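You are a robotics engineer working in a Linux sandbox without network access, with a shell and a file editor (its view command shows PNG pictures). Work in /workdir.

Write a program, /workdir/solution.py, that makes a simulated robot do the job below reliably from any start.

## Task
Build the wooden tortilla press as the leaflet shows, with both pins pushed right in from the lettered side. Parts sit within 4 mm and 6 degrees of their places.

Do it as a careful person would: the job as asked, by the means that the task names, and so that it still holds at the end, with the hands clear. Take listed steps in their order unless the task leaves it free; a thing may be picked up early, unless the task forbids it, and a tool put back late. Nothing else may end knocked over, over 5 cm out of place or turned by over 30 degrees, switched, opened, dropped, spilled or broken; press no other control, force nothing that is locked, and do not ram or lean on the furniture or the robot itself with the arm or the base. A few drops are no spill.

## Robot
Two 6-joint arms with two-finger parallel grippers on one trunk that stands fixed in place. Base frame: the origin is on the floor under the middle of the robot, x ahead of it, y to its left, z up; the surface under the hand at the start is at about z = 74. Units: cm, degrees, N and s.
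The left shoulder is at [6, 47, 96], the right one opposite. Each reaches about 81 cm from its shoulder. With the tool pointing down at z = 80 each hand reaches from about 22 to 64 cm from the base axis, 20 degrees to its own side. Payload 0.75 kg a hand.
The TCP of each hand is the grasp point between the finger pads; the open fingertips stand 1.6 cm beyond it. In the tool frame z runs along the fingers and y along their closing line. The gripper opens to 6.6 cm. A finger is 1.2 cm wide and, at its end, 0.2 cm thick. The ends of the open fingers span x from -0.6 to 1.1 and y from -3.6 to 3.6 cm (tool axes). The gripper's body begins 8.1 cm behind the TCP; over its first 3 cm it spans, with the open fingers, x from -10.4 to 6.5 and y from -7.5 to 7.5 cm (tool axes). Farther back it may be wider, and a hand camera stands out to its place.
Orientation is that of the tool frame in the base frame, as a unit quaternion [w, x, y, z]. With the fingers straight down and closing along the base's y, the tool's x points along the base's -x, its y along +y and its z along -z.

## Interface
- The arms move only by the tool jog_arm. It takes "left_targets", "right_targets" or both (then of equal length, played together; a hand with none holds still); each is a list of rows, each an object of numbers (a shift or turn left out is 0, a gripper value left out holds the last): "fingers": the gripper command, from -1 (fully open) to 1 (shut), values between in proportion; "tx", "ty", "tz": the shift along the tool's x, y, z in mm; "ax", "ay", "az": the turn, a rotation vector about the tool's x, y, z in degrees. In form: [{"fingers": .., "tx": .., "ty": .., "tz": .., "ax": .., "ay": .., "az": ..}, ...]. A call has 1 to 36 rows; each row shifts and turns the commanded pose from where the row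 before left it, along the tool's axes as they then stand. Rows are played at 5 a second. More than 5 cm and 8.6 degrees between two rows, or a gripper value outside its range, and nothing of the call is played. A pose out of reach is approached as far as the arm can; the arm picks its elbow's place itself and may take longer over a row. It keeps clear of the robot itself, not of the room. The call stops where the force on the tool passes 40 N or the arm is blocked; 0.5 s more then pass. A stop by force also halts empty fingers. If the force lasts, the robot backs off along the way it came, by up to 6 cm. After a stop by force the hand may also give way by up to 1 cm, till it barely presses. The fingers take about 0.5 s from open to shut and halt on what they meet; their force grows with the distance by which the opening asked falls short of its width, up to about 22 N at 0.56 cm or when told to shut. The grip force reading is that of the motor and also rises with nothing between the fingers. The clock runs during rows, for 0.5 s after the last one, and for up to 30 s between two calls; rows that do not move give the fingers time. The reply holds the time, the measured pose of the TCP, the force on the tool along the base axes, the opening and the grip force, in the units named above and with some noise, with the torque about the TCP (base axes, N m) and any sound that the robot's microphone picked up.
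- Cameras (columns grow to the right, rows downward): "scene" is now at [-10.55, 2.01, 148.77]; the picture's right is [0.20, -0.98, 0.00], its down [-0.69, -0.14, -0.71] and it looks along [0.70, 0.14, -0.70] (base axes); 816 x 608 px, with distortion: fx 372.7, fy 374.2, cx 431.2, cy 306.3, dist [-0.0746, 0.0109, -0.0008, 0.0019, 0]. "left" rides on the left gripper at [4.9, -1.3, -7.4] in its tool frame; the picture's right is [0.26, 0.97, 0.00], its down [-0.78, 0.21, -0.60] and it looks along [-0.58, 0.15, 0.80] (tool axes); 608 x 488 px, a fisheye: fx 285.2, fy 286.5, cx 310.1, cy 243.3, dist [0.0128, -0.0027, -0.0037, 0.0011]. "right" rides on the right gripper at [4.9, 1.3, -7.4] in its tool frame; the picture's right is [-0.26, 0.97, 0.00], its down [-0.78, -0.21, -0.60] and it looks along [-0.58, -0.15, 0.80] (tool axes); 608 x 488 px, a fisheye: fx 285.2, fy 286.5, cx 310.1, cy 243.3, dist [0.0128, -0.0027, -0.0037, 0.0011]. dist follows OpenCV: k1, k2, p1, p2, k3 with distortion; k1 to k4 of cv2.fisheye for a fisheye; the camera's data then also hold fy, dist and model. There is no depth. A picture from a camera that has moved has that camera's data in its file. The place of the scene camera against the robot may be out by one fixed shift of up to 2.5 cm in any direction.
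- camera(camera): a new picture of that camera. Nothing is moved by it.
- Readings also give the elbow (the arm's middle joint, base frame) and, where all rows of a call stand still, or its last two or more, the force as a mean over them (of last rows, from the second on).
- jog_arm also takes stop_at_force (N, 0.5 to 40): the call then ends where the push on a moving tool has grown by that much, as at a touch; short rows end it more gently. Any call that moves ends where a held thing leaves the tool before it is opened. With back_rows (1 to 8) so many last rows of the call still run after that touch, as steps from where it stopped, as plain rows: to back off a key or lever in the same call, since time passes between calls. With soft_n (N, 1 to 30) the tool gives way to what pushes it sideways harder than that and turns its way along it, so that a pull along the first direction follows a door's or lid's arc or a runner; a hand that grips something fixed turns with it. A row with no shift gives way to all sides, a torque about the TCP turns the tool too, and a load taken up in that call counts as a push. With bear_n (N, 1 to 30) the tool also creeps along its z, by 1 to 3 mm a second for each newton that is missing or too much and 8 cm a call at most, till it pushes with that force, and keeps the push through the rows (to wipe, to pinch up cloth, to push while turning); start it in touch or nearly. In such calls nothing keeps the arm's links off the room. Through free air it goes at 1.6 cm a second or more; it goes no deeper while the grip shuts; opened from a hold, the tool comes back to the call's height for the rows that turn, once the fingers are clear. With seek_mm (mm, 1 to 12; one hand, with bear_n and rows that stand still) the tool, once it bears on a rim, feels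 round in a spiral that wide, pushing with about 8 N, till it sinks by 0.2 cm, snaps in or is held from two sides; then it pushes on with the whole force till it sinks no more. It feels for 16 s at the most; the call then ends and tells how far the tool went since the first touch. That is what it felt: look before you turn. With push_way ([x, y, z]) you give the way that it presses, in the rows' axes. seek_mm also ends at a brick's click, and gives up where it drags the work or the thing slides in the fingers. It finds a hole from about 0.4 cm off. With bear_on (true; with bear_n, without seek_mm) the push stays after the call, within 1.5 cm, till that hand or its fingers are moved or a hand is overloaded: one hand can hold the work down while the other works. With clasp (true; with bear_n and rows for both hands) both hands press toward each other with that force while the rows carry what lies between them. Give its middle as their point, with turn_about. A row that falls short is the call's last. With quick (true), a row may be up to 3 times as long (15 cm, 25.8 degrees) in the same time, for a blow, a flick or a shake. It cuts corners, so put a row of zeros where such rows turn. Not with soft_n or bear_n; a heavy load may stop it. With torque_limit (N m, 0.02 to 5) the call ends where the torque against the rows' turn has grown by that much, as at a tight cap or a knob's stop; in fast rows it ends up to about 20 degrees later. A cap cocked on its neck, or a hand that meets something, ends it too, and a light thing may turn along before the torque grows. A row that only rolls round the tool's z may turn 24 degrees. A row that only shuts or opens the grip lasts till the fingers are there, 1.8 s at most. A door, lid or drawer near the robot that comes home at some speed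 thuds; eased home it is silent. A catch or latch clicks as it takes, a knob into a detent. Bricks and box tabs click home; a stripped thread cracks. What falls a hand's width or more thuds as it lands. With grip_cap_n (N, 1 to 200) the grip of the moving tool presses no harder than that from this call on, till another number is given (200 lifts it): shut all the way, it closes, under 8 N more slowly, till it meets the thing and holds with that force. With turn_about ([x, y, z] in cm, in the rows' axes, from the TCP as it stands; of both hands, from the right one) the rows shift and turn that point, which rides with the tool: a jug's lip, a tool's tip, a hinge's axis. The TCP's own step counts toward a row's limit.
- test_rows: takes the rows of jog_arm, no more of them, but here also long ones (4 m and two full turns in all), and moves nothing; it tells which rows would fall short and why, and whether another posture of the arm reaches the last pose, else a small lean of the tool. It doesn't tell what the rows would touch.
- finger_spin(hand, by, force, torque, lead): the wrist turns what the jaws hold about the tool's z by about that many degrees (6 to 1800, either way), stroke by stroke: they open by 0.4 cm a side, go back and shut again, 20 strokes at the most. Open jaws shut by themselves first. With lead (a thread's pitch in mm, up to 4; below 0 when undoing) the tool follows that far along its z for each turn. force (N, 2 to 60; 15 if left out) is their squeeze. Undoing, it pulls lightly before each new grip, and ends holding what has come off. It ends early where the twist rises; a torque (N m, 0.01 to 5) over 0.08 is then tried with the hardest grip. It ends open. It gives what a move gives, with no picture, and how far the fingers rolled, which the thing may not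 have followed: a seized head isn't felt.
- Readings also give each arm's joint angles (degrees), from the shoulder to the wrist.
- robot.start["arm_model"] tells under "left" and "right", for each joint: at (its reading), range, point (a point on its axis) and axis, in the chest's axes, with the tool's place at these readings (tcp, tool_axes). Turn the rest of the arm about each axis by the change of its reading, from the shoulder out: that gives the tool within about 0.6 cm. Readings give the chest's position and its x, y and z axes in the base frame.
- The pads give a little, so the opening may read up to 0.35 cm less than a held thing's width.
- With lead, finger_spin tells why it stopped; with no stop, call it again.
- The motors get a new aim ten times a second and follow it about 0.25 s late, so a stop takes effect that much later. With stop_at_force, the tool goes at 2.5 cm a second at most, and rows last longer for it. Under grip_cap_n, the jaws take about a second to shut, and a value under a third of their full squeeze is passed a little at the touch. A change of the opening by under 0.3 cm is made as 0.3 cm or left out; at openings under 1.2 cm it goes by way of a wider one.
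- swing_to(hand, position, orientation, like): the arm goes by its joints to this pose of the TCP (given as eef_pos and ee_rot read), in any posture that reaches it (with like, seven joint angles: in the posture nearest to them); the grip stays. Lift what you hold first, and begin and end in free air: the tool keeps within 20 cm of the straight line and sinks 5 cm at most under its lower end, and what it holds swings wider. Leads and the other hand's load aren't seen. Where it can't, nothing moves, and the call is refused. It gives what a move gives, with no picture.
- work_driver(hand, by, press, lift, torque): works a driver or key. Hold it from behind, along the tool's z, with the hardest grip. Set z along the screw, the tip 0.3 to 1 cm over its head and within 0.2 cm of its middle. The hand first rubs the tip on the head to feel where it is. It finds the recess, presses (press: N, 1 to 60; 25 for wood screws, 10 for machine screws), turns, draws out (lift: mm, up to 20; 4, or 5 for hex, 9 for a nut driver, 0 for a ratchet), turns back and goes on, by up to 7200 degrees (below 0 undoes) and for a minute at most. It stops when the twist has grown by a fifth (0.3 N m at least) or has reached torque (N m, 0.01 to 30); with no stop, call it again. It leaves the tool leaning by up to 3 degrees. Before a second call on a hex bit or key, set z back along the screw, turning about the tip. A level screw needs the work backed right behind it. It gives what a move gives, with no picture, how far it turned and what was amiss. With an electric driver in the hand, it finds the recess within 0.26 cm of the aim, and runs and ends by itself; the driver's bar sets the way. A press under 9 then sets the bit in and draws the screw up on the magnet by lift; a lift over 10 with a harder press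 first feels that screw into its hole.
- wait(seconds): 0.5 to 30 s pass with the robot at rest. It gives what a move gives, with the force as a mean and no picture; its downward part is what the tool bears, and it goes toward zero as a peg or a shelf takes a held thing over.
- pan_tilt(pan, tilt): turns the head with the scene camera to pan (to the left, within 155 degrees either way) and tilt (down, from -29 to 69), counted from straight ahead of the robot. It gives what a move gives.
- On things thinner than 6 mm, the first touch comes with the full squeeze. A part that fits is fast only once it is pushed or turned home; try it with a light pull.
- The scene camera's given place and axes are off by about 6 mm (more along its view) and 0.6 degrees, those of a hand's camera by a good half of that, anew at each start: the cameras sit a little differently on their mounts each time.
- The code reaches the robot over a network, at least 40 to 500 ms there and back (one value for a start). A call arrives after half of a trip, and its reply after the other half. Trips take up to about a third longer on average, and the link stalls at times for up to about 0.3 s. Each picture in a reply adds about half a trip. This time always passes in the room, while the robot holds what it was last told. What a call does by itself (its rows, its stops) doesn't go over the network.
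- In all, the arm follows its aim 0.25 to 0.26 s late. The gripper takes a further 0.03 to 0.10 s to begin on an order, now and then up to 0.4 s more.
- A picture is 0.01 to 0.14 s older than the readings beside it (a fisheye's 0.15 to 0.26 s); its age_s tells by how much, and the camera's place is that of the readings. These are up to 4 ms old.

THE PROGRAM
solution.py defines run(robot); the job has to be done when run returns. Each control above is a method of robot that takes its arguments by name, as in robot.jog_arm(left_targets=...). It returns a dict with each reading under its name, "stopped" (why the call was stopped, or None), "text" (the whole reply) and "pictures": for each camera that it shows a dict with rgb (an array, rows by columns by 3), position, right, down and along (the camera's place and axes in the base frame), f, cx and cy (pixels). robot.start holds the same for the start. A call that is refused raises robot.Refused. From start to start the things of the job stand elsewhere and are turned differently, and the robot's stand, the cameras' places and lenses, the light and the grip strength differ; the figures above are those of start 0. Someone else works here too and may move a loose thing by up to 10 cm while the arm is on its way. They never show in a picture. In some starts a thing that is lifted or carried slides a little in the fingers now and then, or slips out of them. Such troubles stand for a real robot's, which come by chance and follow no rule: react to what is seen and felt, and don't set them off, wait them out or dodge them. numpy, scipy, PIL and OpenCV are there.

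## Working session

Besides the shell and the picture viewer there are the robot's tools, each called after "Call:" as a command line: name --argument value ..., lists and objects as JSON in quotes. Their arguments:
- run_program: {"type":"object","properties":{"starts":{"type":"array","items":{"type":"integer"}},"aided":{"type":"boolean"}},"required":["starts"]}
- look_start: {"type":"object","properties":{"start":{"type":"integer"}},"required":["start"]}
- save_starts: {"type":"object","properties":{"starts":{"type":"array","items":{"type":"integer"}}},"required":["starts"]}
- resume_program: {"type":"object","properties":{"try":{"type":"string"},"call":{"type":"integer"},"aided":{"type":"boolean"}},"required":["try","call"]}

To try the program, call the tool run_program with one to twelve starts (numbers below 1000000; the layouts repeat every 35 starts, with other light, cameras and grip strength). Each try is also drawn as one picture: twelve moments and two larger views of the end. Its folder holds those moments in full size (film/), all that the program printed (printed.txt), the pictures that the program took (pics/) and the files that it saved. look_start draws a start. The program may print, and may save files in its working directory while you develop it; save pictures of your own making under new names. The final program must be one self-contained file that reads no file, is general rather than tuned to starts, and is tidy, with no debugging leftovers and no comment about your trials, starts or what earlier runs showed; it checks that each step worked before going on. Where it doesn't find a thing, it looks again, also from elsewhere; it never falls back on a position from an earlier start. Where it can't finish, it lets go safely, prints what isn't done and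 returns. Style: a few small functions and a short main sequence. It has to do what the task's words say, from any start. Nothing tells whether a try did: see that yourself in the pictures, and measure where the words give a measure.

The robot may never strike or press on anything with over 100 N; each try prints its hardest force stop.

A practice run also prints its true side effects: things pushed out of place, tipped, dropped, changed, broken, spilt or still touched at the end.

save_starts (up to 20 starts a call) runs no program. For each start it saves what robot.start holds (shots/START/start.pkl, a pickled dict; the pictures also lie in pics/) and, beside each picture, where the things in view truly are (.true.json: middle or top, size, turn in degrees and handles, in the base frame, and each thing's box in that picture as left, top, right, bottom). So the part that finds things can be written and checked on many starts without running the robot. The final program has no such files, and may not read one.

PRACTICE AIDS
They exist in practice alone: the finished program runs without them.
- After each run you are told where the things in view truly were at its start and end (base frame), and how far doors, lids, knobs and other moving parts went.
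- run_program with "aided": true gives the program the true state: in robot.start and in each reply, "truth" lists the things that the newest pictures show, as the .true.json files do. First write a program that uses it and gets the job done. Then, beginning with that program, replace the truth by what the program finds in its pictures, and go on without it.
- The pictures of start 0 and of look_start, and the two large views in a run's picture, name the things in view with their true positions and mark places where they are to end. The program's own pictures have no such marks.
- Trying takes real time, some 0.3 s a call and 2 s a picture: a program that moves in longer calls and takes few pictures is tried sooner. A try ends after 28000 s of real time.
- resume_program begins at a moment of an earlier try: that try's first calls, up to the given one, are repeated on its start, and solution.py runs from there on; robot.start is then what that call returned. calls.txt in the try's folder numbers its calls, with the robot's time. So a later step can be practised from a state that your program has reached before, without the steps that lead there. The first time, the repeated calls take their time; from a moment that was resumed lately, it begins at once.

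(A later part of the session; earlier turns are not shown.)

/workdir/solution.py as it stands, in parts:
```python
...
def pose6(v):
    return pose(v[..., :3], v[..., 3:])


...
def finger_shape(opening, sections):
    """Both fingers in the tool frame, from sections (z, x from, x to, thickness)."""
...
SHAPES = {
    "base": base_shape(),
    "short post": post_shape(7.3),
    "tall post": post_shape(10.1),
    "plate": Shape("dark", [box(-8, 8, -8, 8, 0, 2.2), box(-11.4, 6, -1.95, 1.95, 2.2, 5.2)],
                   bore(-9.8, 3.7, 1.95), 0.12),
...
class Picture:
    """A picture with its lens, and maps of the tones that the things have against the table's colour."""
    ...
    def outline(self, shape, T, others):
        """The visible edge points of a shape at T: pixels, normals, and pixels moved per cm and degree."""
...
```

```bash
cd /workdir; cat src/e_survey.py src/f_plan.py
```

```text
# ---------------------------------------------------------------- the table as a whole

def pieces_of(things):
    return [piece for thing in things for piece in thing.pieces()]


def find_table(picture):
    """The nearest and the farthest corner of the table top."""
    xs, ys = np.arange(20, 110), np.arange(-80, 85)
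    points = put(inv(picture.pose), grid(xs, ys, [TABLE]))
    grey = sample(picture.tones["table"] + picture.tones["paper"], picture.pixels(points)) > 0.6
    grey = cv2.morphologyEx(np.uint8(grey & picture.shows(points)).reshape(len(xs), -1), cv2.MORPH_OPEN, np.ones((4, 4)))
    patches = cv2.connectedComponentsWithStats(grey)[2][1:]
    y, x, width, depth, _ = patches[patches[:, 4].argmax()]
    return np.array([[xs[x], ys[y]], [xs[x] + depth, ys[y] + width]])


class World:
    RANK = {"base": 3, "plate": 2, "lever": 2, "tall post": 1, "short post": 1}

    def __init__(self, robot):
        self.robot, self.belief, self.seats = robot, Belief(), make_seats()
        self.arms = [Arm(self, "left"), Arm(self, "right")]
        self.things = [Thing(self.belief, kind) for kind in (
            "base", "leaflet", "pin rest", "plate", "lever", *["tall post", "short post", "pin"] * 2)]
        self.base, self.site, self.table = self.things[0], None, None

    def known(self):
        return [t for t in self.things if t.anchor is not None]

    def loose(self, kind=None):
        """The parts of a kind that lie on the table; without a kind, all that may be cleared away."""
        return [t for t in self.known() if t.carrier is None and (t.kind == kind if kind else t.kind in self.RANK)]

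    def fixed(self):
        return [t for t in self.known() if t.carrier is None and t.kind not in self.RANK]

    def obstacles(self, thing):
        """What must not be moved to make way for a thing."""
        return [t for t in self.known() if t is not thing and t.carrier is None
                and self.RANK.get(t.kind, 9) >= self.RANK.get(thing.kind, 0)]

    def work_room(self):
        return [put(self.site, box(*sides, 0, 3).reshape(-1, 3)) for sides in ((-12, 12, -8.5, 8.5), (-17, 17, -5, 5))]

    def relief(self, margin, *without):
        return Relief(pieces_of(t for t in self.known() if t not in without), margin)

    def reliefs(self, *without):
        return [self.relief(margin, *without) for margin in (0.25, 1.5)]

    def survey(self):
        for arm in self.arms:
            arm.park()
        reply = self.robot.camera(camera="scene")
        self.table = find_table(Picture(reply["pictures"]["scene"]))
        dbg.seed(self, reply, lying)
        self.site = self.base.pose()


# ---------------------------------------------------------------- choosing hands, grasps and places

def grasps(centres, yaws, leans=range(-50, 51, 5)):
    """Tool poses on a thing that put the pads at a centre: every centre with every yaw and lean."""
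    centre, yaw, lean = grid(range(len(centres)), yaws, leans).T
    return pose(np.array(centres)[centre]) @ about("z", yaw) @ about("y", lean) @ DOWN @ pose((-0.4, 0, 0))


LIFTS = {
    "short post": grasps([(0, 0, 6.2)], [0, 90]),
    "tall post": grasps([(0, 0, 9.0)], [0, 90]),
    "plate": grasps([(-0.7, 0, 4.3)], [0, 180]),
    "lever": grasps([(1.9, 0, 2.0)], [0, 180]),
    "pin": grasps([(-1.4, 0, 0.7)], [0, 180]),
}
DRAGS = {
    "base": grasps([(x, 0, 3.2) for x in (-10.6, 10.6)], [0, 180], range(-30, 31, 15)),
    "plate": grasps([(x, 0, 4.3) for x in (-7, -1, 4)], [0, 180], range(-40, 41, 20)),
    "lever": grasps([(x, 0, 2.0) for x in (-4, 3, 10)], [0, 180], range(-40, 41, 20)),
}
ALIKE = {"short post": about("z", [0, 180]), "tall post": about("z", [0, 180]), "plate": about("z", [0]),
         "lever": about("z", [0]), "pin": about("x", range(-45, 46, 15))}


def width_in(grasp, kind):
    """How wide a thing is between the fingers."""
    if kind.endswith("post"):
        return 2.2 if abs(grasp[1, 1]) > 0.7 else 3.2
    return 2.2 if kind == "pin" else 3.9


def effort(arm, tools, mass=0.0, reliefs=(), opening=OPEN):
    """The cost of having the tool at these poses; infinite where it can't be done."""
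    slant = 1 + tools[..., 2, 2]
    cost = strain(arm.joints(tools), mass) + 3 * slant ** 2 + 0.5 * slant
    for relief, penalty in zip(reliefs, (np.inf, 0.5)):
        ok = np.isfinite(cost)
        cost[ok] += np.where(relief.gap(tools[ok], hand_points(opening)) < 0.1, penalty, 0)
    return cost


class Seat:
    """A place in the press: the part's pose in the base's frame, the way out, and where it must meet an opening."""

    def __init__(self, name, kind, side, at, out, gates, before):
        self.name, self.kind, self.side, self.at, self.gates, self.part = name, kind, side, at, gates, None
        self.out, self.outside = np.array(out, float), pose(np.multiply(out, gates[0] + 1))
        self.tools = at @ ALIKE[kind][:, None] @ LIFTS[kind]
        stand = on_table(50, 0, 0)
        relief = Relief([put(stand @ s.at, piece) for s in before for piece in SHAPES[s.kind].pieces], 0.25)
        clear = relief.gap(stand @ self.tools, hand_points(width_in(LIFTS[kind][0], kind) + 1)) > 0.1
        behind = {"plate": (1, 0, 0), "lever": (-1, 0, 0)}.get(kind, out)
        self.cost = np.where(clear, 1 - unit(np.cross(self.tools[..., :3, 1], (0, 0, -1))) @ behind, np.inf)

    def place_cost(self, arm, site, some=np.s_[:, :]):
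        """The cost of each way of putting the part in, with the base at the site."""
        return self.cost[some] + sum(effort(arm, site @ shift @ self.tools[some], MASS[self.kind])
                                     for shift in (np.eye(4), self.outside))

    def run_in(self):
        """The room that the part needs on its way in, in the base's frame."""
        corners = put(self.at, SHAPES[self.kind].corners)
        return np.vstack([corners, put(self.outside, corners)])


def make_seats():
    """The leaflet's steps; the pins come from the lettered side, which is the base's -y."""
    posts = [(f"{kind} {n}", kind, -end, pose((9.8 * end, y, 1.2)), (end, 0, 0), [3.8])
             for kind, end in (("short post", -1), ("tall post", 1)) for n, y in ((1, 3.15), (2, -3.15))]
    pins = [(f"pin {n}", "pin", -1, pose((x, -4.25, z), (0, 0, 90)), (0, -1, 0), [9, 6.8, 2.7])
            for n, x, z in ((1, -9.8, 6.5), (2, 9.8, 9.3))]
    plate = "plate", "plate", 1, pose((0, 0, 2.8)), (0, 0, 1), [8.5, 5.7, 3.5]
    lever = "lever", "lever", -1, pose((-1.55, 0, 8.0)), (0, 0, 1), [3.3]
    seats = []
    for step in *posts, plate, pins[0], lever, pins[1]:
        seats.append(Seat(*step, seats))
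    return seats


def pick_cost(world, arm, thing, poses, holds):
    """The cost of lifting a thing at these poses, for each of its alike poses and each hold."""
    tools = poses[..., None, None, :, :] @ ALIKE[thing.kind][:, None] @ holds
    opening, reliefs = width_in(LIFTS[thing.kind][-1], thing.kind) + 2, world.reliefs(thing)
    return sum(effort(arm, shift @ tools, MASS[thing.kind], reliefs, opening) for shift in pose([(0, 0, 0), (0, 0, 4)]))


def choose(world, thing, seat):
    """The cheapest way to bring a thing to a seat: cost, arm, grasp, and its pose in the seat."""
    ways = []
    for arm in world.arms:
        pick = pick_cost(world, arm, thing, thing.pose(), LIFTS[thing.kind])
        place = seat.place_cost(arm, world.base.pose())
        hold = (pick.min(0) + place.min(0)).argmin()
        grasp = ALIKE[thing.kind][pick[:, hold].argmin()] @ LIFTS[thing.kind][hold]
        goal = seat.tools[place[:, hold].argmin(), hold] @ inv(grasp)
        ways.append((pick[:, hold].min() + place[:, hold].min(), arm, grasp, goal))
    return min(ways, key=lambda way: way[0])


def readiness(world, thing, poses):
    """For each pose of a part, the cost of bringing it from there to its seat."""
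    seat = next(s for s in world.seats if s.kind == thing.kind and s.part is None)
    costs = []
    for arm in world.arms:
        place = seat.place_cost(arm, world.site).min(0)
        best = np.argsort(place)[:6]
        if np.isfinite(place[best[0]]):
            costs.append((pick_cost(world, arm, thing, poses, LIFTS[thing.kind][best]).min(1) + place[best]).min(1))
    return np.min(costs + [np.full(len(poses), np.inf)], 0)


def site_cost(world, poses):
    """For each pose of the base, the cost of the steps that remain."""
    cost, fixed = np.zeros(len(poses)), Relief(pieces_of(world.fixed()), 1.5)
    for seat in sorted((s for s in world.seats if s.part is None), key=lambda s: s.kind != "plate"):
        arm, ok = world.arms[seat.side < 0], np.isfinite(cost)
        usable = np.isfinite(seat.cost) & (seat.cost < 1.5) & (np.arange(seat.cost.shape[1]) % 21 % 2 == 0)
        ways = seat.place_cost(arm, poses[ok, None], usable)
        for pin in world.loose("pin")[:seat.kind == "pin"]:
            ways += pick_cost(world, arm, pin, pin.pose(), LIFTS["pin"]).min(0)[np.nonzero(usable)[1]].clip(0, 5)
        blocked = fixed.gap(poses[ok], seat.run_in()) < 0
        cost[ok] += np.where(blocked, np.inf, ways.min(1, initial=np.inf)) * (0.5 if "post" in seat.kind else 1)
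    return cost


def footprint(thing):
    """Points a little above the table that cover what the thing stands on."""
    low, high = thing.shape.corners.min(0), thing.shape.corners.max(0)
    return grid(*(np.linspace(a, b, int((b - a) / 2.5) + 2) for a, b in zip(low[:2], high[:2])), [0.5])


def spots_round(thing):
    """A grid of shifts and turns of a thing on the table, with its present pose in the middle."""
    T, shifts = thing.pose(), np.arange(-28, 29, 2)
    steps = grid(shifts, shifts, np.arange(-195, 196, 15))
    return on_table(*(steps + (T[0, 3], T[1, 3], heading(T))).T).reshape(29, 29, 27, 4, 4)


def covers(poses, points, pieces, margin):
    return Relief(pieces, margin).gap(poses, points) < 0


def stands_safely(world, thing, poses):
    """Whether a thing's middle part is well inside the table's edges."""
    points = put(poses, 0.4 * footprint(thing))[..., :2]
    return ((points > world.table[0] + 2.5) & (points < world.table[1] - 2.5)).all((-1, -2))


def rest_cost(world, thing, poses, keep_out):
    """The cost of leaving a thing at each of these poses."""
    points, hard = footprint(thing), pieces_of(world.obstacles(thing))
    ok = stands_safely(world, thing, poses) & ~covers(poses, points, hard, 1) & ~covers(poses, points, keep_out, 2)
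    cost = np.full(ok.shape, np.inf)
    cost[ok] = site_cost(world, poses[ok]) if thing is world.base else readiness(world, thing, poses[ok]).clip(0, 9)
    cost[ok] += 0.5 * covers(poses[ok], points, hard, 3)
    return cost + (0 if thing is world.base else covers(poses, points, world.work_room(), 3))


STEP_COST = 0.03 * norm(grid(*[[-1, 0, 1]] * 3) * (1, 1, 1.5), axis=1).reshape(3, 3, 3)


def spread(total, cost):
    """The least costs of reaching each node of a grid, from initial costs and the cost of passing a node."""
    for _ in range(80):
        before, total = total, np.minimum(total, grey_erosion(total, structure=-STEP_COST, mode="nearest") + cost)
        if (total == before).all():
            break
    return total


def trace_back(total, node):
    route, padded = [node], np.pad(total, 1, constant_values=np.inf)
    while total[node] > 0:
        near = padded[tuple(slice(i, i + 3) for i in node)] + np.where(STEP_COST > 0, STEP_COST, np.inf)
        node = tuple(np.add(node, np.unravel_index(near.argmin(), near.shape)) - 1)
        route.append(node)
    return route[::-1]


def passing_cost(world, thing, spots):
    """The cost of sliding a thing through each pose; lighter parts can be cleared away first."""
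    points, hard = footprint(thing), world.obstacles(thing)
    cost = np.where(stands_safely(world, thing, spots), 0.0, 3)
    cost += 4 * covers(spots, points, pieces_of(hard), 0.25) + 0.5 * covers(spots, points, pieces_of(hard), 1.5)
    for other in world.loose():
        if other is not thing and other not in hard:
            cost += (0.05 if "post" in other.kind else 0.25) * covers(spots, points, other.pieces(), 1.5)
    return cost


def plan_drag(world, thing, keep_out):
    """The next drag toward the best spot for a thing: arm, grasp and route. None if it lies well as it is."""
    spots, here = spots_round(thing), (14, 14, 13)
    rest, passing = rest_cost(world, thing, spots, keep_out), passing_cost(world, thing, spots)
    onward = np.minimum(rest, 0.7 + spread(rest, passing))
    if not np.isfinite(onward[here]):
        raise Trouble(f"there is no good place for the {thing.kind}")
    dbg.log("plan", thing.kind, "here", rest[here], "best", rest.min(), "onward", onward[here])  #D
    if rest[here] < onward[here] + 0.3:
        return None
    start, reliefs = np.full(rest.shape, np.inf), world.reliefs(thing)
    start[here], best = 0, (np.inf, None, None, None)
    for arm in world.arms:
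        first = effort(arm, thing.pose() @ DRAGS[thing.kind], 0, reliefs, 5.5)
        for i in np.argsort(first)[:min(6, np.isfinite(first).sum())]:
            holding = effort(arm, spots @ DRAGS[thing.kind][i], 0, [world.relief(0.5, *world.loose())], 4)
            total = spread(start, passing + 0.03 * holding)
            total_on = np.where(onward < onward[here] - 0.15, total + onward + 0.3 * first[i], np.inf)
            if total_on.min() < best[0]:
                end = np.unravel_index(total_on.argmin(), total.shape)
                best = total_on.min(), arm, DRAGS[thing.kind][i], np.array([spots[n] for n in trace_back(total, end)])
    if thing is world.base:
        world.site = spots[np.unravel_index((rest + spread(start, passing)).argmin(), rest.shape)]
    return best[1:]


def plan_hop(world, thing, keep_out):
    """How to lift a small part to a better spot: arm, grasp and that spot."""
    spots = spots_round(thing)[::2, ::2, 1:-2:2].reshape(-1, 4, 4)
    rest = rest_cost(world, thing, spots, keep_out + pieces_of(t for t in world.loose() if t is not thing))
    best = (np.inf,)
    for arm in world.arms:
        pick = pick_cost(world, arm, thing, thing.pose(), LIFTS[thing.kind])
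        for i in np.argsort(pick, None)[:4]:
            alike, hold = np.unravel_index(i, pick.shape)
            grasp = ALIKE[thing.kind][alike] @ LIFTS[thing.kind][hold]
            cost = pick[alike, hold] + rest + 2 * effort(arm, spots @ grasp, 0, world.reliefs(thing), 4.5)
            cost += 0.01 * norm(spots[:, :3, 3] - thing.pose()[:3, 3], axis=1)
            if cost.min() < best[0]:
                best = cost.min(), arm, grasp, spots[cost.argmin()]
    if not best[1:]:
        raise Trouble(f"the {thing.kind} can't be moved to a better place")
    return best[1:]


def arm_points(arm, tools):
    """Points on the hand and along the forearm, for each of these tool poses."""
    wrist = put(tools, [(0, 0, -HAND)])
    forearm = wrist + np.linspace(0, 0.4, 5)[:, None] * ((6, 47 * arm.side, 130) - wrist)
    return np.concatenate([put(tools, hand_points(OPEN)), put(tools, [(0, 0, -17)]), forearm], -2)


def vantage(arm, points, azimuth, busy=()):
    """A tool pose from which the camera sees these points, clear of the other hand at its busy poses."""
    turn, height, distance, aside = grid(np.arange(0, 360, 15), [20, 35, 50], [21, 26, 32], [20, 32]).T
    eyes = pose(points.mean(0)) @ about("z", turn + 180) @ about("y", height) @ pose(np.outer(distance, (-1, 0, 0)))
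    tools = eyes @ about("y", aside - 90) @ DOWN @ pose(-arm.mount[:3, 3])
    cost = strain(arm.joints(tools)) + 1 - np.cos(np.radians(turn - azimuth)) + 0.05 * distance + 0.01 * abs(height - 35)
    cost[arm.world.relief(2).gap(tools, hand_points(OPEN)) < 2] = np.inf
    solids = [(t.shape, t.pose()) for t in arm.world.known()] + [s for T in busy for s in arm.other().solids(T)]
    other = arm_points(arm.other(), np.array([arm.other().pose(), *busy])).reshape(-1, 3)
    for i in np.argsort(cost)[:120]:
        hidden = np.any([shape.hides(put(inv(T) @ eyes[i], [(0, 0, 0)])[0], put(inv(T), points)) for shape, T in solids], 0)
        near = cdist(arm_points(arm, tools[i]), other).min()
        cost[i] += 4 * hidden.mean() + (np.inf if near < 7 else 0.1 * max(12 - near, 0)) - 100
    return tools[cost.argmin()] if cost.min() < 0 else None


def plan_rake(world, thing):
    """Where to hook shut fingers over the far edge of a bar that is out of reach: arm, first and last tool pose."""
    top, ends = (5.2, (-9, 4)) if thing.kind == "plate" else (2.4, (-11, 11))
    points = put(thing.pose(), grid(np.linspace(*ends, 12), [0], [top - 1.1]))
    across, best = thing.pose()[:3, 1], (np.inf,)
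    for arm in world.arms:
        outward = unit((points - (6, 47 * arm.side, 0)) * (1, 1, 0))
        tips = pose(points + 3.2 * np.sign(outward @ across)[:, None] * across)
        facing = about("z", np.degrees(np.arctan2(outward[:, 1], outward[:, 0])))
        first = tips @ facing @ about("y", [[-25], [-35], [-45]]) @ DOWN @ pose((-0.4, 0, -1.58))
        last = pose(-7 * outward) @ first
        cost = sum(effort(arm, tools, 0, world.reliefs(thing), 0) for tools in (first, last))
        if cost.min() < best[0]:
            i = np.unravel_index(cost.argmin(), cost.shape)
            best = cost[i], arm, first[i], last[i]
    if not best[1:]:
        raise Trouble(f"the {thing.kind} is out of reach")
    return best[1:]
```

```bash
cd /workdir; cat src/g_job.py; cat dbg.py; cat build.py ed.py ck.py sl.py
```

```text
# ---------------------------------------------------------------- looking

def see(view, thing, enough=0.7):
    """Measures a thing, searching wider if it isn't where it is expected."""
    for shift, turn in (0.1, 0.4), (1, 4):
        thing.loosen(lying(shift, turn))
        if view.measure(thing, enough):
            return
    raise Trouble(f"the {thing.kind} is not where it was")


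def see_held(view, arm):
    for doubt in (0.04, 0.02, 0.04, 0.2, 0.5, 0.2), (0.5, 0.1, 0.5, 2, 8, 2):
        arm.load.loosen(doubt)
        if view.measure(arm.load, 0.62):
            return
    raise Trouble(f"the {arm.load.kind} is not in the hand")


def see_press(views, parts=()):
    """Measures the base and these parts of it, as far as they show."""
    base = views[0].world.base
    for shift, turn, share in (0.07, 0.3, 0.04), (1, 4, 0.15):
        base.loosen(lying(shift, turn))
        if sum(view.measure(t, 0.65) for view in views for t in (base, *parts) if view.share_seen(t) > share):
            return
    raise Trouble("the base is not where it was")


def go_and_see(arm, points, azimuth, busy=()):
    """Takes the camera to where it sees these points, if there is such a place."""
    T = vantage(arm, points, azimuth, busy)
    dbg.log("vantage", arm.name, T if T is None else six(T @ DOWN))  #D
    if T is not None:
        arm.grip(OPEN)
        arm.travel(T)
    return T is not None


def get_bearings(world):
    """Each hand looks at the base and round it from two sides, which also tells its arm's errors."""
    for arm in world.arms:
        for azimuth in 180, 80 * arm.side:
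            if go_and_see(arm, put(world.base.pose(), grid([-12, 0, 12], [-8.5, 0, 8.5], [3])), azimuth):
                view = arm.look()
                see(view, world.base)
                for thing in world.known():
                    if thing.kind not in ("base", "leaflet") and view.share_seen(thing) > 0.7:
                        view.measure(thing)
        arm.park()


# ---------------------------------------------------------------- handling

def take_hold(arm, thing, grasp):
    width = width_in(grasp, thing.kind)
    arm.other().park()
    arm.grip(OPEN)
    arm.travel(pose((0, 0, 6)) @ thing.pose() @ grasp)
    see(arm.look(), thing)
    arm.slide(pose((0, 0, 3.5)) @ thing.pose() @ grasp)
    see(arm.look(), thing, 0.62)
    arm.grip(width + (1.4 if thing.kind == "base" else 2))
    arm.reach(pose((0, 0, 3.2)) @ thing.pose() @ grasp, 0.2)
    arm.reach(thing.pose() @ grasp, 0.15, tries=3)
    arm.grip(0)
    dbg.log("gripped", thing.kind, arm.opening, width)  #D
    if not width - 0.5 < arm.opening < width + 0.3:
        raise Trouble(f"the fingers missed the {thing.kind}")


def pick(arm, thing, grasp, lift=3.5):
    take_hold(arm, thing, grasp)
    thing.settle(thing.pose(), (0.2, 0.15, 0.2, 1, 2, 1.5), arm, (0, 0, 0))
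    arm.load, arm.mass = thing, MASS[thing.kind] * (lift > 0)
    if lift:
        arm.slide(pose((0, 0, lift)) @ arm.pose(), 1.2)
    arm.belief.loosen(arm.slack, 5 * arm.mass * arm.SLACK)
    see_held(arm.look(), arm)


def release(arm):
    arm.grip(min(arm.opening + 1.2, OPEN))
    arm.slide(pose((0, 0, 4.5)) @ arm.pose(), 1.2)


def let_go(arm, T, doubt, carrier=None):
    """Hands the weight over to what is below, opens and withdraws; the thing is expected to stay at T."""
    thing, arm.load, mass, arm.mass = arm.load, None, arm.mass, 0
    if mass > 0.1:
        arm.slide(arm.pose(), free=False)
    arm.belief.loosen(arm.slack, 5 * mass * arm.SLACK)
    thing.settle(T, doubt, carrier)
    release(arm)


def carry_to(arm, T):
    """The tool pose that puts the held thing at T."""
    return T @ inv(arm.load.pose()) @ arm.pose()


def set_down(arm, spot):
    thing = arm.load
    arm.travel(carry_to(arm, pose((0, 0, 2.5)) @ spot))
    see_held(arm.look(), arm)
    arm.reach(carry_to(arm, pose((0, 0, 1)) @ spot), 0.2)
    arm.slide(carry_to(arm, pose((0, 0, -0.2)) @ spot), 0.4, False)
    let_go(arm, spot, lying(0.3, 2))
    see(arm.look(), thing)


def drag(arm, thing, grasp, route):
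    """Slides a thing along a route, a stretch at a time, while it follows the hand."""
    take_hold(arm, thing, grasp)
    steps = np.vstack([six(inv(route[0]) @ a) if i == 0 else six(inv(a) @ b) for i, (a, b) in
                       enumerate(zip([route[0], *route], route))])
    route = np.array([T @ pose6((after - step) / 4) for T, step, after in zip(route[1:-1], steps[1:], steps[2:])]
                     + [route[-1]])
    for start in range(0, len(route), 4):
        stretch = [arm.pose(), *(pose((0, 0, 0.15)) @ route[start:start + 4] @ grasp)]
        arm.follow(arm.joints(np.vstack([between(a, b) for a, b in zip(stretch, stretch[1:])])), 1.0, False)
        thing.settle(flat(arm.pose() @ inv(grasp)), lying(0.4, 4), pivot=arm.pose()[:3, 3] * (1, 1, 0) + (0, 0, TABLE))
        see(arm.look(), thing, 0.6)
        slip = six(inv(thing.pose() @ grasp) @ arm.pose())
        dbg.log("  slip", slip)  #D
        if norm(slip[:3]) > 1.5 or norm(slip[3:]) > 12:
            break
    arm.slide(thing.pose() @ grasp, free=False)
    release(arm)
    thing.settle(flat(thing.pose()), lying(0.5, 2))
    see(arm.look(), thing)


def rake(world, thing):
    """Pulls a bar nearer with shut fingers."""
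    arm, first, last = plan_rake(world, thing)
    before = thing.pose()
    arm.other().park()
    arm.travel(pose((0, 0, 5)) @ first)
    arm.grip(OPEN)
    see(arm.look(), thing)
    arm.grip(0)
    first, last = thing.pose() @ inv(before) @ np.array([first, last])
    arm.reach(pose((0, 0, 2)) @ first, 0.3)
    arm.slide(first, 0.5, False)
    arm.slide(last, 0.7, False)
    arm.slide(pose((0, 0, 5)) @ arm.pose())
    arm.grip(OPEN)
    thing.settle(pose(0.4 * (last - first)[:3, 3]) @ thing.pose(), lying(2, 15))
    see(arm.look(), thing)


def make_room(world, room, *without):
    """Clears away the lighter parts that stand in these convex pieces."""
    lighter = [t for t in world.loose() if t not in without and t not in world.obstacles(without[0])]
    blocking = [t for t in lighter if covers(t.pose(), footprint(t), room, 1.25)]
    for thing in sorted(blocking, key=lambda t: world.RANK[t.kind]):
        relocate(world, thing, room)
    return bool(blocking)


def relocate(world, thing, keep_out=()):
    """Brings a thing to a spot that suits the steps to come, outside the keep-out pieces."""
    keep_out = list(keep_out)
    if thing.kind not in DRAGS:
        arm, grasp, spot = plan_hop(world, thing, keep_out)
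        dbg.log("hop", thing.kind, arm.name, thing.pose()[:2, 3], spot[:2, 3])  #D
        pick(arm, thing, grasp)
        return set_down(arm, spot)
    for _ in range(10):
        plan = plan_drag(world, thing, keep_out)
        if plan is None:
            return
        arm, grasp, route = plan
        if arm is None:
            dbg.log("rake", thing.kind)  #D
            rake(world, thing)
        elif not make_room(world, [put(T, thing.shape.corners) for T in route], thing):
            dbg.log("drag", thing.kind, arm.name, six(grasp @ DOWN), *[np.r_[T[:2, 3], heading(T)] for T in route[[0, -1]]], len(route))  #D
            drag(arm, thing, grasp, route)
    raise Trouble(f"the {thing.kind} did not get to a good place")


# ---------------------------------------------------------------- putting a part in

class Insertion:
    """A held part on its way into its seat."""

    def __init__(self, arm, seat, goal):
        self.arm, self.seat, self.goal, self.base = arm, seat, goal, arm.world.base
        self.watched, self.nudge = False, np.zeros(3)
        near = [s for s in arm.world.seats[:4] if s.part and "post" not in seat.kind
                and (seat.kind == "plate" or s.at[0, 3] * (1 if seat.kind == "lever" else seat.at[0, 3]) > 0)]
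        self.posts = [s.part for s in near]
        self.guides = near[1:2] if seat.kind == "pin" else near[:2]
        self.nose = np.array({"plate": (-9.8, 0, 3.7), "lever": (11.35, 0, 1.3), "pin": (9, 0, 0)}.get(seat.kind, (0, 0, 0.8)))

    def target(self, distance):
        """Where the part should be at this distance from home, in line with the holes of the posts as they stand."""
        shift = distance * self.seat.out + self.nudge
        for seat in self.guides:
            hole = [(0, 0, SHAPES[seat.kind].corners[:, 2].max() - 2)]
            off = put(inv(self.base.pose()) @ seat.part.pose(), hole)[0] - put(seat.at, hole)[0]
            shift = shift + off * (1, 1, 0) / len(self.guides)
        return self.base.pose() @ pose(shift + (0, 0, 0.1 * ("post" in self.seat.kind))) @ self.goal

    def miss(self):
        """How far the part's nose still is from home, and how far beside its way."""
        off = (put(self.arm.load.pose(), [self.nose]) - put(self.target(0), [self.nose]))[0] @ self.base.pose()[:3, :3]
        return off @ self.seat.out, norm(np.cross(off, self.seat.out))

    def call_watcher(self):
        """Brings the other hand's camera to where it sees the part meet the posts."""
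        arm, seat, base = self.arm, self.seat, self.base.pose()
        busy = [carry_to(arm, self.target(distance)) for distance in (0, seat.gates[0] / 2, seat.gates[0] + 3)]
        tops = [put(p.pose(), grid([-1.7, 1.7], [-1.2, 1.2], [p.shape.corners[:, 2].max() - 1])) for p in self.posts]
        noses = put(self.target(seat.gates[0]), self.nose + grid(*[[-2.1, 2.1]] * 3))
        azimuth = heading(base) + (-50 if arm.side > 0 else 210)
        self.watched = go_and_see(arm.other(), np.vstack([*tops, noses]), azimuth, busy)

    def look(self):
        views = [self.arm.look()]
        see_held(views[0], self.arm)
        for post in self.posts:
            post.loosen((0.03, 0.02, 0.005, 0.1, 0.1, 0.1))
        views += [self.arm.other().look()] if self.watched else []
        see_press(views[::-1], self.posts)
        for view in views[1:]:
            view.measure(self.arm.load, 0.62)
        dbg.state(self)  #D

    def line_up(self, distance):
        for attempt in range(5):
            ahead, beside = self.miss()
            if beside < 0.07 + 0.02 * attempt and distance - 0.2 < ahead < distance + 0.6:
                return
            nose = put(inv(self.arm.pose()) @ self.arm.load.pose(), [self.nose])[0]
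            self.arm.reach(carry_to(self.arm, self.target(np.clip(ahead, distance, distance + 0.2))), 0.09, nose, 4)
            self.look()

    def advance(self, distance):
        """Moves the part on, and tells how far it fell short."""
        self.arm.slide(carry_to(self.arm, self.target(distance)), 0.5, False)
        self.look()
        return self.miss()[0] - distance

    def pass_gate(self, gate):
        """Lines the part up before an opening and moves it in; backs off and tries again where it catches."""
        across = np.array([1.0, 0, 0] if self.seat.kind == "pin" or gate > 5 else [0, 1.0, 0])
        for aside in 0, 0, 0.1, -0.1, 0, 0.2, -0.2, 0.1, -0.1:
            self.nudge = aside * across
            self.line_up(gate + 0.4)
            if self.advance(gate - 0.9) < 0.6:
                return
            dbg.log("  CAUGHT", self.seat.name, gate)  #D
            self.advance(gate + 0.7)
        raise Trouble(f"{self.seat.name} does not go in")

    def push_home(self):
        """Goes the rest of the way; a post is kept to the outer wall of its slot, which leaves most room between."""
        self.advance(1.2)
        if "post" in self.seat.kind:
            self.nudge = np.array([0, 0.04 * self.seat.at[1, 3], -0.05])
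        for beyond in 0.1, 0.25, 0.4, 0.6:
            if self.advance(-beyond) - beyond < 0.12:
                return


def assemble(world, seat):
    """Fetches the handiest part for a seat and puts it in."""
    room = [put(world.base.pose(), seat.run_in())] if "post" in seat.kind else []
    thing = min(world.loose(seat.kind), key=lambda t: choose(world, t, seat)[0] - 2 * covers(t.pose(), footprint(t), room, 1.25))
    make_room(world, room, world.base, thing)
    if thing.kind in DRAGS or not np.isfinite(choose(world, thing, seat)[0]):
        relocate(world, thing)
    cost, arm, grasp, goal = choose(world, thing, seat)
    dbg.log("choose", seat.name, cost, arm.name, thing.pose()[:3, 3], six(grasp @ DOWN), six(goal))  #D
    if not np.isfinite(cost):
        raise Trouble(f"{seat.name} is out of reach")
    pick(arm, thing, grasp)
    insertion = Insertion(arm, seat, goal)
    arm.travel(carry_to(arm, insertion.target(seat.gates[0] + 1.6)))
    if insertion.posts:
        insertion.call_watcher()
    insertion.look()
    for gate in seat.gates:
        insertion.pass_gate(gate)
    insertion.push_home()
    let_go(arm, insertion.target(max(insertion.miss()[0], 0)) @ pose((0, 0, -0.1 * ("post" in seat.kind))),
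           (0.15, 0.12, 0.03, 0.3, 0.3, 1.2), world.base)
    seat.part = thing
    see_press([arm.look()] + ([arm.other().look()] if insertion.watched else []), [thing] + insertion.posts)
    dbg.seated(world, seat, goal)  #D


def run(robot):
    dbg.start(robot)  #D
    world = dbg.restore(robot)  #D
    if not world:  #D
        world = World(robot)
        world.survey()
        get_bearings(world)
    try:
        if not any(seat.part for seat in world.seats):
            dbg.checkpoint(world)  #D
            relocate(world, world.base)
            world.site = world.base.pose()
        for seat in world.seats:
            if not seat.part:
                dbg.checkpoint(world)  #D
                assemble(world, seat)
        for arm in world.arms:
            arm.park()
    except Trouble as trouble:
        print("trouble:", trouble)
        dbg.log("TROUBLE", trouble)  #D
    dbg.finish(world)  #D
import numpy as np,cv2,pickle,os,sys,time
np.set_printoptions(precision=2,suppress=True,linewidth=200)
S=None; N=[0]; T0=time.time(); TRUTH=[]; NOW=[0.]; SAVE=True; REC=[]
def log(*a):
    with open('log.txt','a') as f: print('%6.1f'%NOW[0],*[('%.2f'%x if isinstance(x,(float,np.floating)) else x) for x in a],file=f)
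def start(robot):
    global S
    S=type('S',(),sys._getframe(1).f_globals); os.makedirs('d',exist_ok=True)
def truth(r):
    global TRUTH
    TRUTH=r.get('truth') or []; return r
def true_pose(t):
    n=t['name']; x,y,z=t['centre']; T=S.on_table(x,y,t['yaw'])
    for k in('base','short','tall','plate','lever','leaflet','pin rest'):
        if k in n:
            T[2,3]=z-t['size'][2]/2
            if k=='plate': T=T@S.pose((1.7,0,0))
            if k=='leaflet': T=T@S.about('z',90)@S.pose((-9.65,0,0))
            return k+' post'*(k in('short','tall')),T
    if n=='wooden pin': T=T@S.about('z',90)@S.pose((-3.35,0,0)); T[2,3]=z; return 'pin',T
    return None,None
def seed(world,r,lying):
    for t in r['truth']:
        k,T=true_pose(t); free=[x for x in world.things if x.kind==k and x.anchor is None]
        if free: free[0].settle(T,lying(0.5,2))
def flush():
    if REC:
        v=REC.pop(); im=v.im
        if im.shape[1]==2*608: im=np.ascontiguousarray(im[::-1,::-1])
        for i,t in enumerate(v.notes): cv2.putText(im,t,(5,25+25*i),0,0.8,(0,255,255),2)
        cv2.imwrite('d/%03d.jpg'%v.n,im,[1,88])
def view(v):
    flush(); v.n=N[0]; N[0]+=1; v.notes=['%d t=%.0f'%(v.n,NOW[0])]; REC.append(v)
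    v.im=cv2.resize((255*(v.picture.data['rgb'][...,::-1]/255.)**0.7).astype(np.uint8),None,fx=2,fy=2,interpolation=cv2.INTER_CUBIC)
def dots(v,shape,T,others,col):
    for p in (v.picture.outline(shape,T,others)[0]+.5)*2-.5: cv2.circle(v.im,(int(p[0]*8),int(p[1]*8)),9,col,-1,cv2.LINE_AA,3)
def fitted(v,thing,T,error,cov,score,enough):
    o=v.others(thing); dots(v,thing.shape,T@S.pose6(error),o,(0,255,0) if score>=enough else (0,0,255))
    if score<enough: dots(v,thing.shape,T,o,(255,128,0))
    v.notes.append('%s %.2f'%(thing.kind,score))
    log('      pic',v.n,thing.kind,score,'n',len(v.picture.outline(thing.shape,T,o)[0]),'e',error,'sd',np.sqrt(np.diag(cov)))
    if SAVE: pickle.dump(dict(data=v.picture.data,table=v.picture.table_colour,kind=thing.kind,T=T,error=error,score=score,prior=sys._getframe(1).f_locals.get('prior'),
        others=[(next((k for k,s in S.SHAPES.items() if s is sh),None) or sh.corners[0][1]*-2,U) for sh,U in o]),open('d/%03d_%d.pkl'%(v.n,len(v.notes)-1),'wb')) if score<0.8 else None
    flush(); REC.append(v)
def moved(arm,r):
    NOW[0]=r['time']
    if r['stopped']: log('STOPPED',r['stopped'],r[arm.name+'_contact_force'])
    s=[l for l in r['text'].split('\n') if any(w in l for w in('sound','thud','click','heard','microphone'))]
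    if s: log('SOUND',s)
    arm.force=np.array(r[arm.name+'_contact_force'])
def finish(world):
    flush()
    for a in world.arms: log(a.name,'offsets',world.belief.x[a.offsets],np.sqrt(np.diag(world.belief.P))[a.offsets],'bias',a.bias.ravel())
    log('real s',time.time()-T0)
def followed(arm,last,free):
    e=arm.q-last
    if abs(e).max()>1.2 or np.linalg.norm(arm.force)>28: log('    lag',arm.name,e,'F',arm.force,'q',np.round(arm.q))
def state(ins):
    B=ins.base.pose(); a,b=ins.miss(); e=S.six(np.linalg.inv(ins.target(0))@ins.arm.load.pose())
    off=(S.put(ins.arm.load.pose(),[ins.nose])-S.put(ins.target(0),[ins.nose]))[0]@B[:3,:3]+ins.nudge
    g=[(np.linalg.inv(B)@s.part.pose())[:2,3] for s in ins.guides]
    log('    at',off,np.round(e[3:],1),'base',np.r_[B[:2,3],S.heading(B)],*g)
def seated(world,seat,goal):
    B=np.linalg.inv(world.base.pose()); T=B@seat.part.pose()
    log('SEATED',seat.name,T[:3,3]-goal[:3,3],np.round(S.six(np.linalg.inv(goal)@T)[3:],1))
def checkpoint(world):
    r=world.robot; world.robot=None
    for a in world.arms: a.robot=None
    def plain(o):
        return {k:v for k,v in o.__dict__.items() if k not in('belief','world','shape','carrier','load','part','tools','cost','robot')}
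    obj=world.things+world.arms
    st=dict(x=world.belief.x,P=world.belief.P,things=[plain(t) for t in world.things],arms=[plain(a) for a in world.arms],
        carriers=[None if t.carrier is None else obj.index(t.carrier) for t in world.things],parts=[None if s.part is None else obj.index(s.part) for s in world.seats],
        world={k:v for k,v in world.__dict__.items() if isinstance(v,(np.ndarray,float,int))})
    world.robot=r
    for a in world.arms: a.robot=r
    q=np.round(np.r_[world.arms[0].q,world.arms[1].q],2)
    os.makedirs('/workdir/tmp/ck',exist_ok=True); pickle.dump(st,open('/workdir/tmp/ck/%s_%.1f.pkl'%(os.getcwd().split('start')[-1],NOW[0]),'wb')); log('CHECKPOINT')
def restore(robot):
    import glob
    t=robot.start['time']
    if t<1: return None
    fs=glob.glob('/workdir/tmp/ck/%s_*.pkl'%os.getcwd().split('start')[-1]); f=min(fs,key=lambda f:abs(float(f[:-4].split('_')[-1])-t)); st=pickle.load(open(f,'rb'))
    NOW[0]=t; log('restored',f)
    st0=robot.start; r=robot.wait(seconds=0.5); r['pictures']={c:robot.camera(camera=c)['pictures'][c] for c in('left','right')}
    class Shim:
        start=r
    w=S.World(Shim); w.robot=robot; obj=w.things+w.arms
    for o,d in zip(obj,st['things']+st['arms']): o.__dict__.update(d)
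    for a in w.arms: a.robot=robot; a.read(r)
    for t,c in zip(w.things,st['carriers']): t.carrier=None if c is None else obj[c]
    for s,p in zip(w.seats,st['parts']): s.part=None if p is None else obj[p]
    w.belief.x,w.belief.P=st['x'],st['P']; w.__dict__.update(st['world'])
    return w
import glob,re,sys
s=''.join(open(f).read() for f in sorted(glob.glob('/workdir/src/[a-z]_*.py')))
if 'final' in sys.argv:
    s=''.join(l for l in s.splitlines(True) if not l.rstrip().endswith('#D'))
    s=re.sub(r'dbg\.truth\((.*?\))\)',r'\1',s)
    assert 'dbg' not in s
else:
    s=s.replace('import cv2\n','import sys; sys.path.insert(0,"/workdir"); import dbg\nimport cv2\n',1)
open('/workdir/solution.py','w').write(s); print(len(s.splitlines()),'lines')
def sub(f,a,b):
    f='/workdir/src/'+f; s=open(f).read(); assert s.count(a)==1,(f,s.count(a),a); open(f,'w').write(s.replace(a,b))
def cut(f,a,b,new):
    f='/workdir/src/'+f; s=open(f).read(); i=s.index(a); j=s.index(b,i+1) if b else len(s); open(f,'w').write(s[:i]+new+s[j:])
A,B,C,D,E,F,G='a_geom.py b_vision.py c_world.py d_arm.py e_survey.py f_plan.py g_job.py'.split()
import sys
# checkpoints of a run: call number and what follows
d=sys.argv[1]; calls=[l.split() for l in open(d+'/calls.txt') if l[0].isdigit()]; L=open(d+'/log.txt').read().split('\n')
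for i,l in enumerate(L):
    if 'CHECKPOINT' in l:
        t=float(l.split()[0]); n=[c[0] for c in calls if float(c[1])<t+1.3 and (float(c[1])<t+.05 or c[3]=='camera')]
        nx=next((m for m in L[i+1:] if 'choose' in m or 'TROUBLE' in m),'')
        print(t,'call',n[-1],' '.join(nx.split()[1:5]))
import sys,re
# short log: drops good fits and merges reach lines
f=sys.argv[1]; t0=float(sys.argv[2]) if len(sys.argv)>2 else 0; t1=float(sys.argv[3]) if len(sys.argv)>3 else 1e9
out=[]
for l in open(f+'/log.txt'):
    l=l.rstrip(); w=l.split()
    try:
        if not t0<=float(w[0])<=t1: continue
    except: pass
    if w[1]=='opt' or w[1]=='mount' or 'offsets' in l: continue
    if w[1]=='pic':
        sc=float(re.search(r' (-?\d+\.\d\d) n ',l).group(1))
        if sc>=0.72 and 'all' not in sys.argv: continue
        l=l.split(' sd ')[0]
    if w[1]=='reach' and out and 'reach' in out[-1]: out[-1]+=' '+w[2]; continue
    out.append(re.sub(r' +',' ',l)[:190])
print('\n'.join(out))
```

```bash
cd /workdir; ls runs; python3 sl.py runs/015_start5 330 500 all | cut -c1-170 | tail -60; ls runs/015_start5/d | tail -40
```

```text
002_start1
004_start0
005_start4
006_start4
007_start12
007_start4
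007_start5
008_start1
008_start12
008_start13
008_start16
008_start17
008_start2
008_start20
008_start29
008_start3
008_start5
008_start7
008_start9
009_start1
009_start12
010_start1
010_start29
010_start32
010_start5
011_start1
012_start1
013_start5
013_start7
014_start5
015_start5
 334.1 pic 26 short post 0.90 n 98 e [ 0.01 0.02 0.03 -0.05 -0.01 0. ]
 334.1 pic 26 tall post 0.93 n 60 e [ 0.01 -0.01 0.01 0.03 0.02 -0. ]
 334.1 pic 26 tall post 0.94 n 128 e [ 0. -0. 0. -0.01 0.01 -0.01]
 334.1 SEATED plate [-0.22 -0.03 0.01] [0.1 0.1 0.1]
 334.1 CHECKPOINT
 334.1 choose pin 1 0.38 right [ 47.45 -24.57 76.2 ] [-1. -0.18 0.68 15. -0. -0. ] [-9.8 -4.25 6.5 11.77 11.77 89.44]
 346.8 pic 27 pin 0.80 n 142 e [ 0.04 -0.05 -0.12 -0.05 -0.62 -1.08]
 349.1 pic 28 pin 0.78 n 142 e [ 0.06 0.01 -0.1 0.02 -0.54 -0.04]
 351.9 reach 0.18 0.04
 355.4 gripped pin 2.04 2.20
 357.5 pic 29 pin 0.77 n 136 e [ 0.03 -0.08 0.12 0.19 0.52 0.04]
 364.7 vantage left [ 33.08 26.3 91.25 -15.04 -19.6 -73.93]
 369.7 pic 30 pin 0.64 n 137 e [-0.03 -0.01 -0.03 0.03 -0.41 -0.07]
 369.7 pic 31 base 0.88 n 223 e [-0.07 -0.36 -0.82 -0.77 -0.13 0.2 ]
 369.7 pic 31 short post 0.92 n 86 e [ 0.05 -0.09 -0.02 -0.25 0.06 -0.33]
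 369.7 pic 31 short post 0.84 n 76 e [ 0.02 -0.04 0.04 0.18 0.04 0.14]
 369.7 pic 30 base 0.90 n 18 e [ 0.01 -0.2 -0.28 -0.08 -0.04 -0.03]
 369.7 pic 30 short post 0.94 n 21 e [-0.25 -0.01 0.02 -0.12 -0.01 -0.26]
 369.7 pic 30 short post 0.92 n 53 e [-0.03 -0.03 0.04 -0.11 0.13 -0.13]
 369.7 pic 31 pin 0.87 n 38 e [ 0.05 0.05 -0.05 -0.05 0.03 -0.1 ]
 369.7 at [ -0.13 -10.52 0.12] [ 0.1 -0.6 0.1] base [ 38.59 2.53 -86.08] [-9.96 -3.13]
 372.0 reach 0.20 0.18 0.19 0.08
 375.4 pic 32 pin 0.68 n 137 e [-0. -0.01 -0.02 -0.08 -0.23 -0.11]
 375.4 pic 33 base 0.93 n 217 e [ 0.1 0.08 0.03 0.06 -0.14 0.04]
 375.4 pic 33 short post 0.92 n 92 e [-0.04 -0.05 0.03 0.17 -0.06 -0.29]
 375.4 pic 33 short post 0.83 n 76 e [ 0.02 -0.02 0.03 0.15 0.07 -0.05]
 375.4 pic 32 short post 0.93 n 21 e [-0.02 0.06 -0.24 0.28 -0.01 0.02]
 375.4 pic 32 short post 0.87 n 50 e [-0.06 0.03 -0.01 0.08 0.15 -0.09]
 375.4 pic 33 pin 0.87 n 35 e [ 0.07 0. -0.02 0.08 0.15 0.07]
 375.4 at [-0.02 -9.58 0.08] [-0.3 -0.4 0.3] base [ 38.65 2.47 -86.14] [-9.95 -3.13]
 378.2 pic 34 pin 0.67 n 128 e [-0. -0. -0.01 -0.01 0.15 -0.07]
 378.2 pic 35 base 0.94 n 225 e [ 0.03 0.05 0.02 0.09 -0.1 0.07]
 378.2 pic 35 short post 0.92 n 92 e [-0.02 -0.04 0.01 -0.01 -0. -0.2 ]
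 378.2 pic 35 short post 0.88 n 76 e [ 0.02 -0.02 0.03 0.01 0.02 0.12]
 378.2 pic 34 short post 0.94 n 23 e [ 0.02 0.02 -0.09 0.04 -0.01 0.09]
 378.2 pic 34 short post 0.92 n 41 e [-0.01 0.01 -0.01 0.12 -0.09 -0.13]
 378.2 pic 35 pin 0.90 n 29 e [ 0. 0.01 -0.01 0.02 0.08 0.01]
 378.2 at [-0.04 -8.2 0.04] [0.1 0.1 0.2] base [ 38.69 2.45 -86.1 ] [-9.94 -3.14]
 380.5 reach 0.13 0.09 0.15 0.13
 383.8 pic 36 pin 0.66 n 123 e [ 0. -0. -0.01 -0.07 0.02 -0.02]
 383.8 pic 37 base 0.93 n 216 e [0. 0.05 0.04 0.07 0.01 0. ]
 383.8 pic 37 short post 0.92 n 92 e [-0.03 -0.03 0.02 0.01 0.04 -0.17]
 383.8 pic 37 short post 0.89 n 76 e [ 0. -0.03 0.02 0.07 -0.01 0.11]
 383.8 pic 36 short post 0.93 n 21 e [-0. 0.04 -0.16 0.14 -0.02 0.15]
 383.8 pic 36 short post 0.89 n 45 e [ 0.08 -0.2 0.05 0.06 -0.04 0.56]
 383.8 pic 37 pin 0.88 n 29 e [-0.06 -0.03 0.1 0.07 -0.04 0.04]
 383.8 at [-0.02 -7.31 0.01] [-0.1 -0.1 -0.6] base [ 38.73 2.44 -85.98] [-9.91 -3.15]
 386.6 pic 38 pin 0.66 n 112 e [ 0.01 0.01 -0.04 0.08 0.54 0.19]
 386.6 pic 39 base 0.91 n 217 e [-0.01 0.01 0.04 0.01 -0.05 -0.1 ]
 386.6 pic 39 short post 0.93 n 92 e [-0.01 -0.01 0.01 -0.08 0.02 -0.12]
 386.6 pic 39 short post 0.91 n 76 e [-0.03 0.04 -0. -0.08 -0.1 0.1 ]
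 386.6 pic 38 short post 0.94 n 23 e [-0.06 0.01 -0.08 -0.03 0. 0.08]
 386.6 pic 38 short post 0.81 n 48 e [-0.02 -0.16 0.08 -0.1 -0.08 0.38]
 386.6 pic 39 pin 0.86 n 31 e [-0.06 -0.02 0.1 0.13 -0.15 0. ]
 386.6 at [-0.11 -6.1 0.09] [ 0.3 -0. 0.1] base [ 38.74 2.44 -86.04] [-9.94 -3.13]
 389.4 reach 0.20 0.13 0.14 0.14
 392.8 pic 40 pin 0.57 n 91 e [-0.01 -0.01 -0.01 0.02 0.09 -0.04]
 392.8 pic 40 pin 0.60 n 91 e [ 0.09 0.04 -0.38 -0.85 4.23 0.82]
 392.8 TROUBLE the pin is not in the hand
 392.8 real s 365.10
016.jpg
017.jpg
017_2.pkl
017_3.pkl
018.jpg
019.jpg
019_2.pkl
020.jpg
021.jpg
021_2.pkl
022.jpg
023.jpg
024.jpg
025.jpg
025_5.pkl
026.jpg
027.jpg
027_1.pkl
028.jpg
028_1.pkl
029.jpg
029_1.pkl
030.jpg
030_1.pkl
031.jpg
032.jpg
032_1.pkl
033.jpg
034.jpg
034_1.pkl
035.jpg
036.jpg
036_1.pkl
037.jpg
038.jpg
038_1.pkl
039.jpg
040.jpg
040_1.pkl
040_2.pkl
```

```bash
cd /workdir; cat > t30.py <<'E'
import pickle,cv2,numpy as np,sys
import solution as S
ims=[]
for f in sys.argv[1:]:
    d=pickle.load(open(f,'rb')); pic=S.Picture(d['data'],d['table'])
    T=d['T']@S.pose6(d['error']); sh=S.SHAPES[d['kind']]
    oth=[(S.SHAPES[k] if isinstance(k,str) else (S.finger_shape(k,S.FINGER) if 0<k<7 else S.GRIPPER),U) for k,U in d['others']]
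    px=pic.outline(sh,T,oth)[0]
    c=(px.min(0)+px.max(0))/2; h=int((px.max(0)-px.min(0)).max()/2+15); K=900/(2*h)
    M=np.float32([[-K,0,450+K*c[0]],[0,-K,450+K*c[1]]])
    im=cv2.warpAffine((255*(d['data']['rgb'][...,::-1]/255.)**0.55).astype(np.uint8),M,(900,900),flags=cv2.INTER_CUBIC)
    for p in px@M[:,:2].T+M[:,2]: cv2.circle(im,(int(p[0]),int(p[1])),2,(0,255,0),-1)
    ims.append(im)
cv2.imwrite('tmp/v.jpg',np.hstack(ims),[1,90])
E
python3 t30.py runs/015_start5/d/028_1.pkl runs/015_start5/d/032_1.pkl
```

```text
(no output)
```

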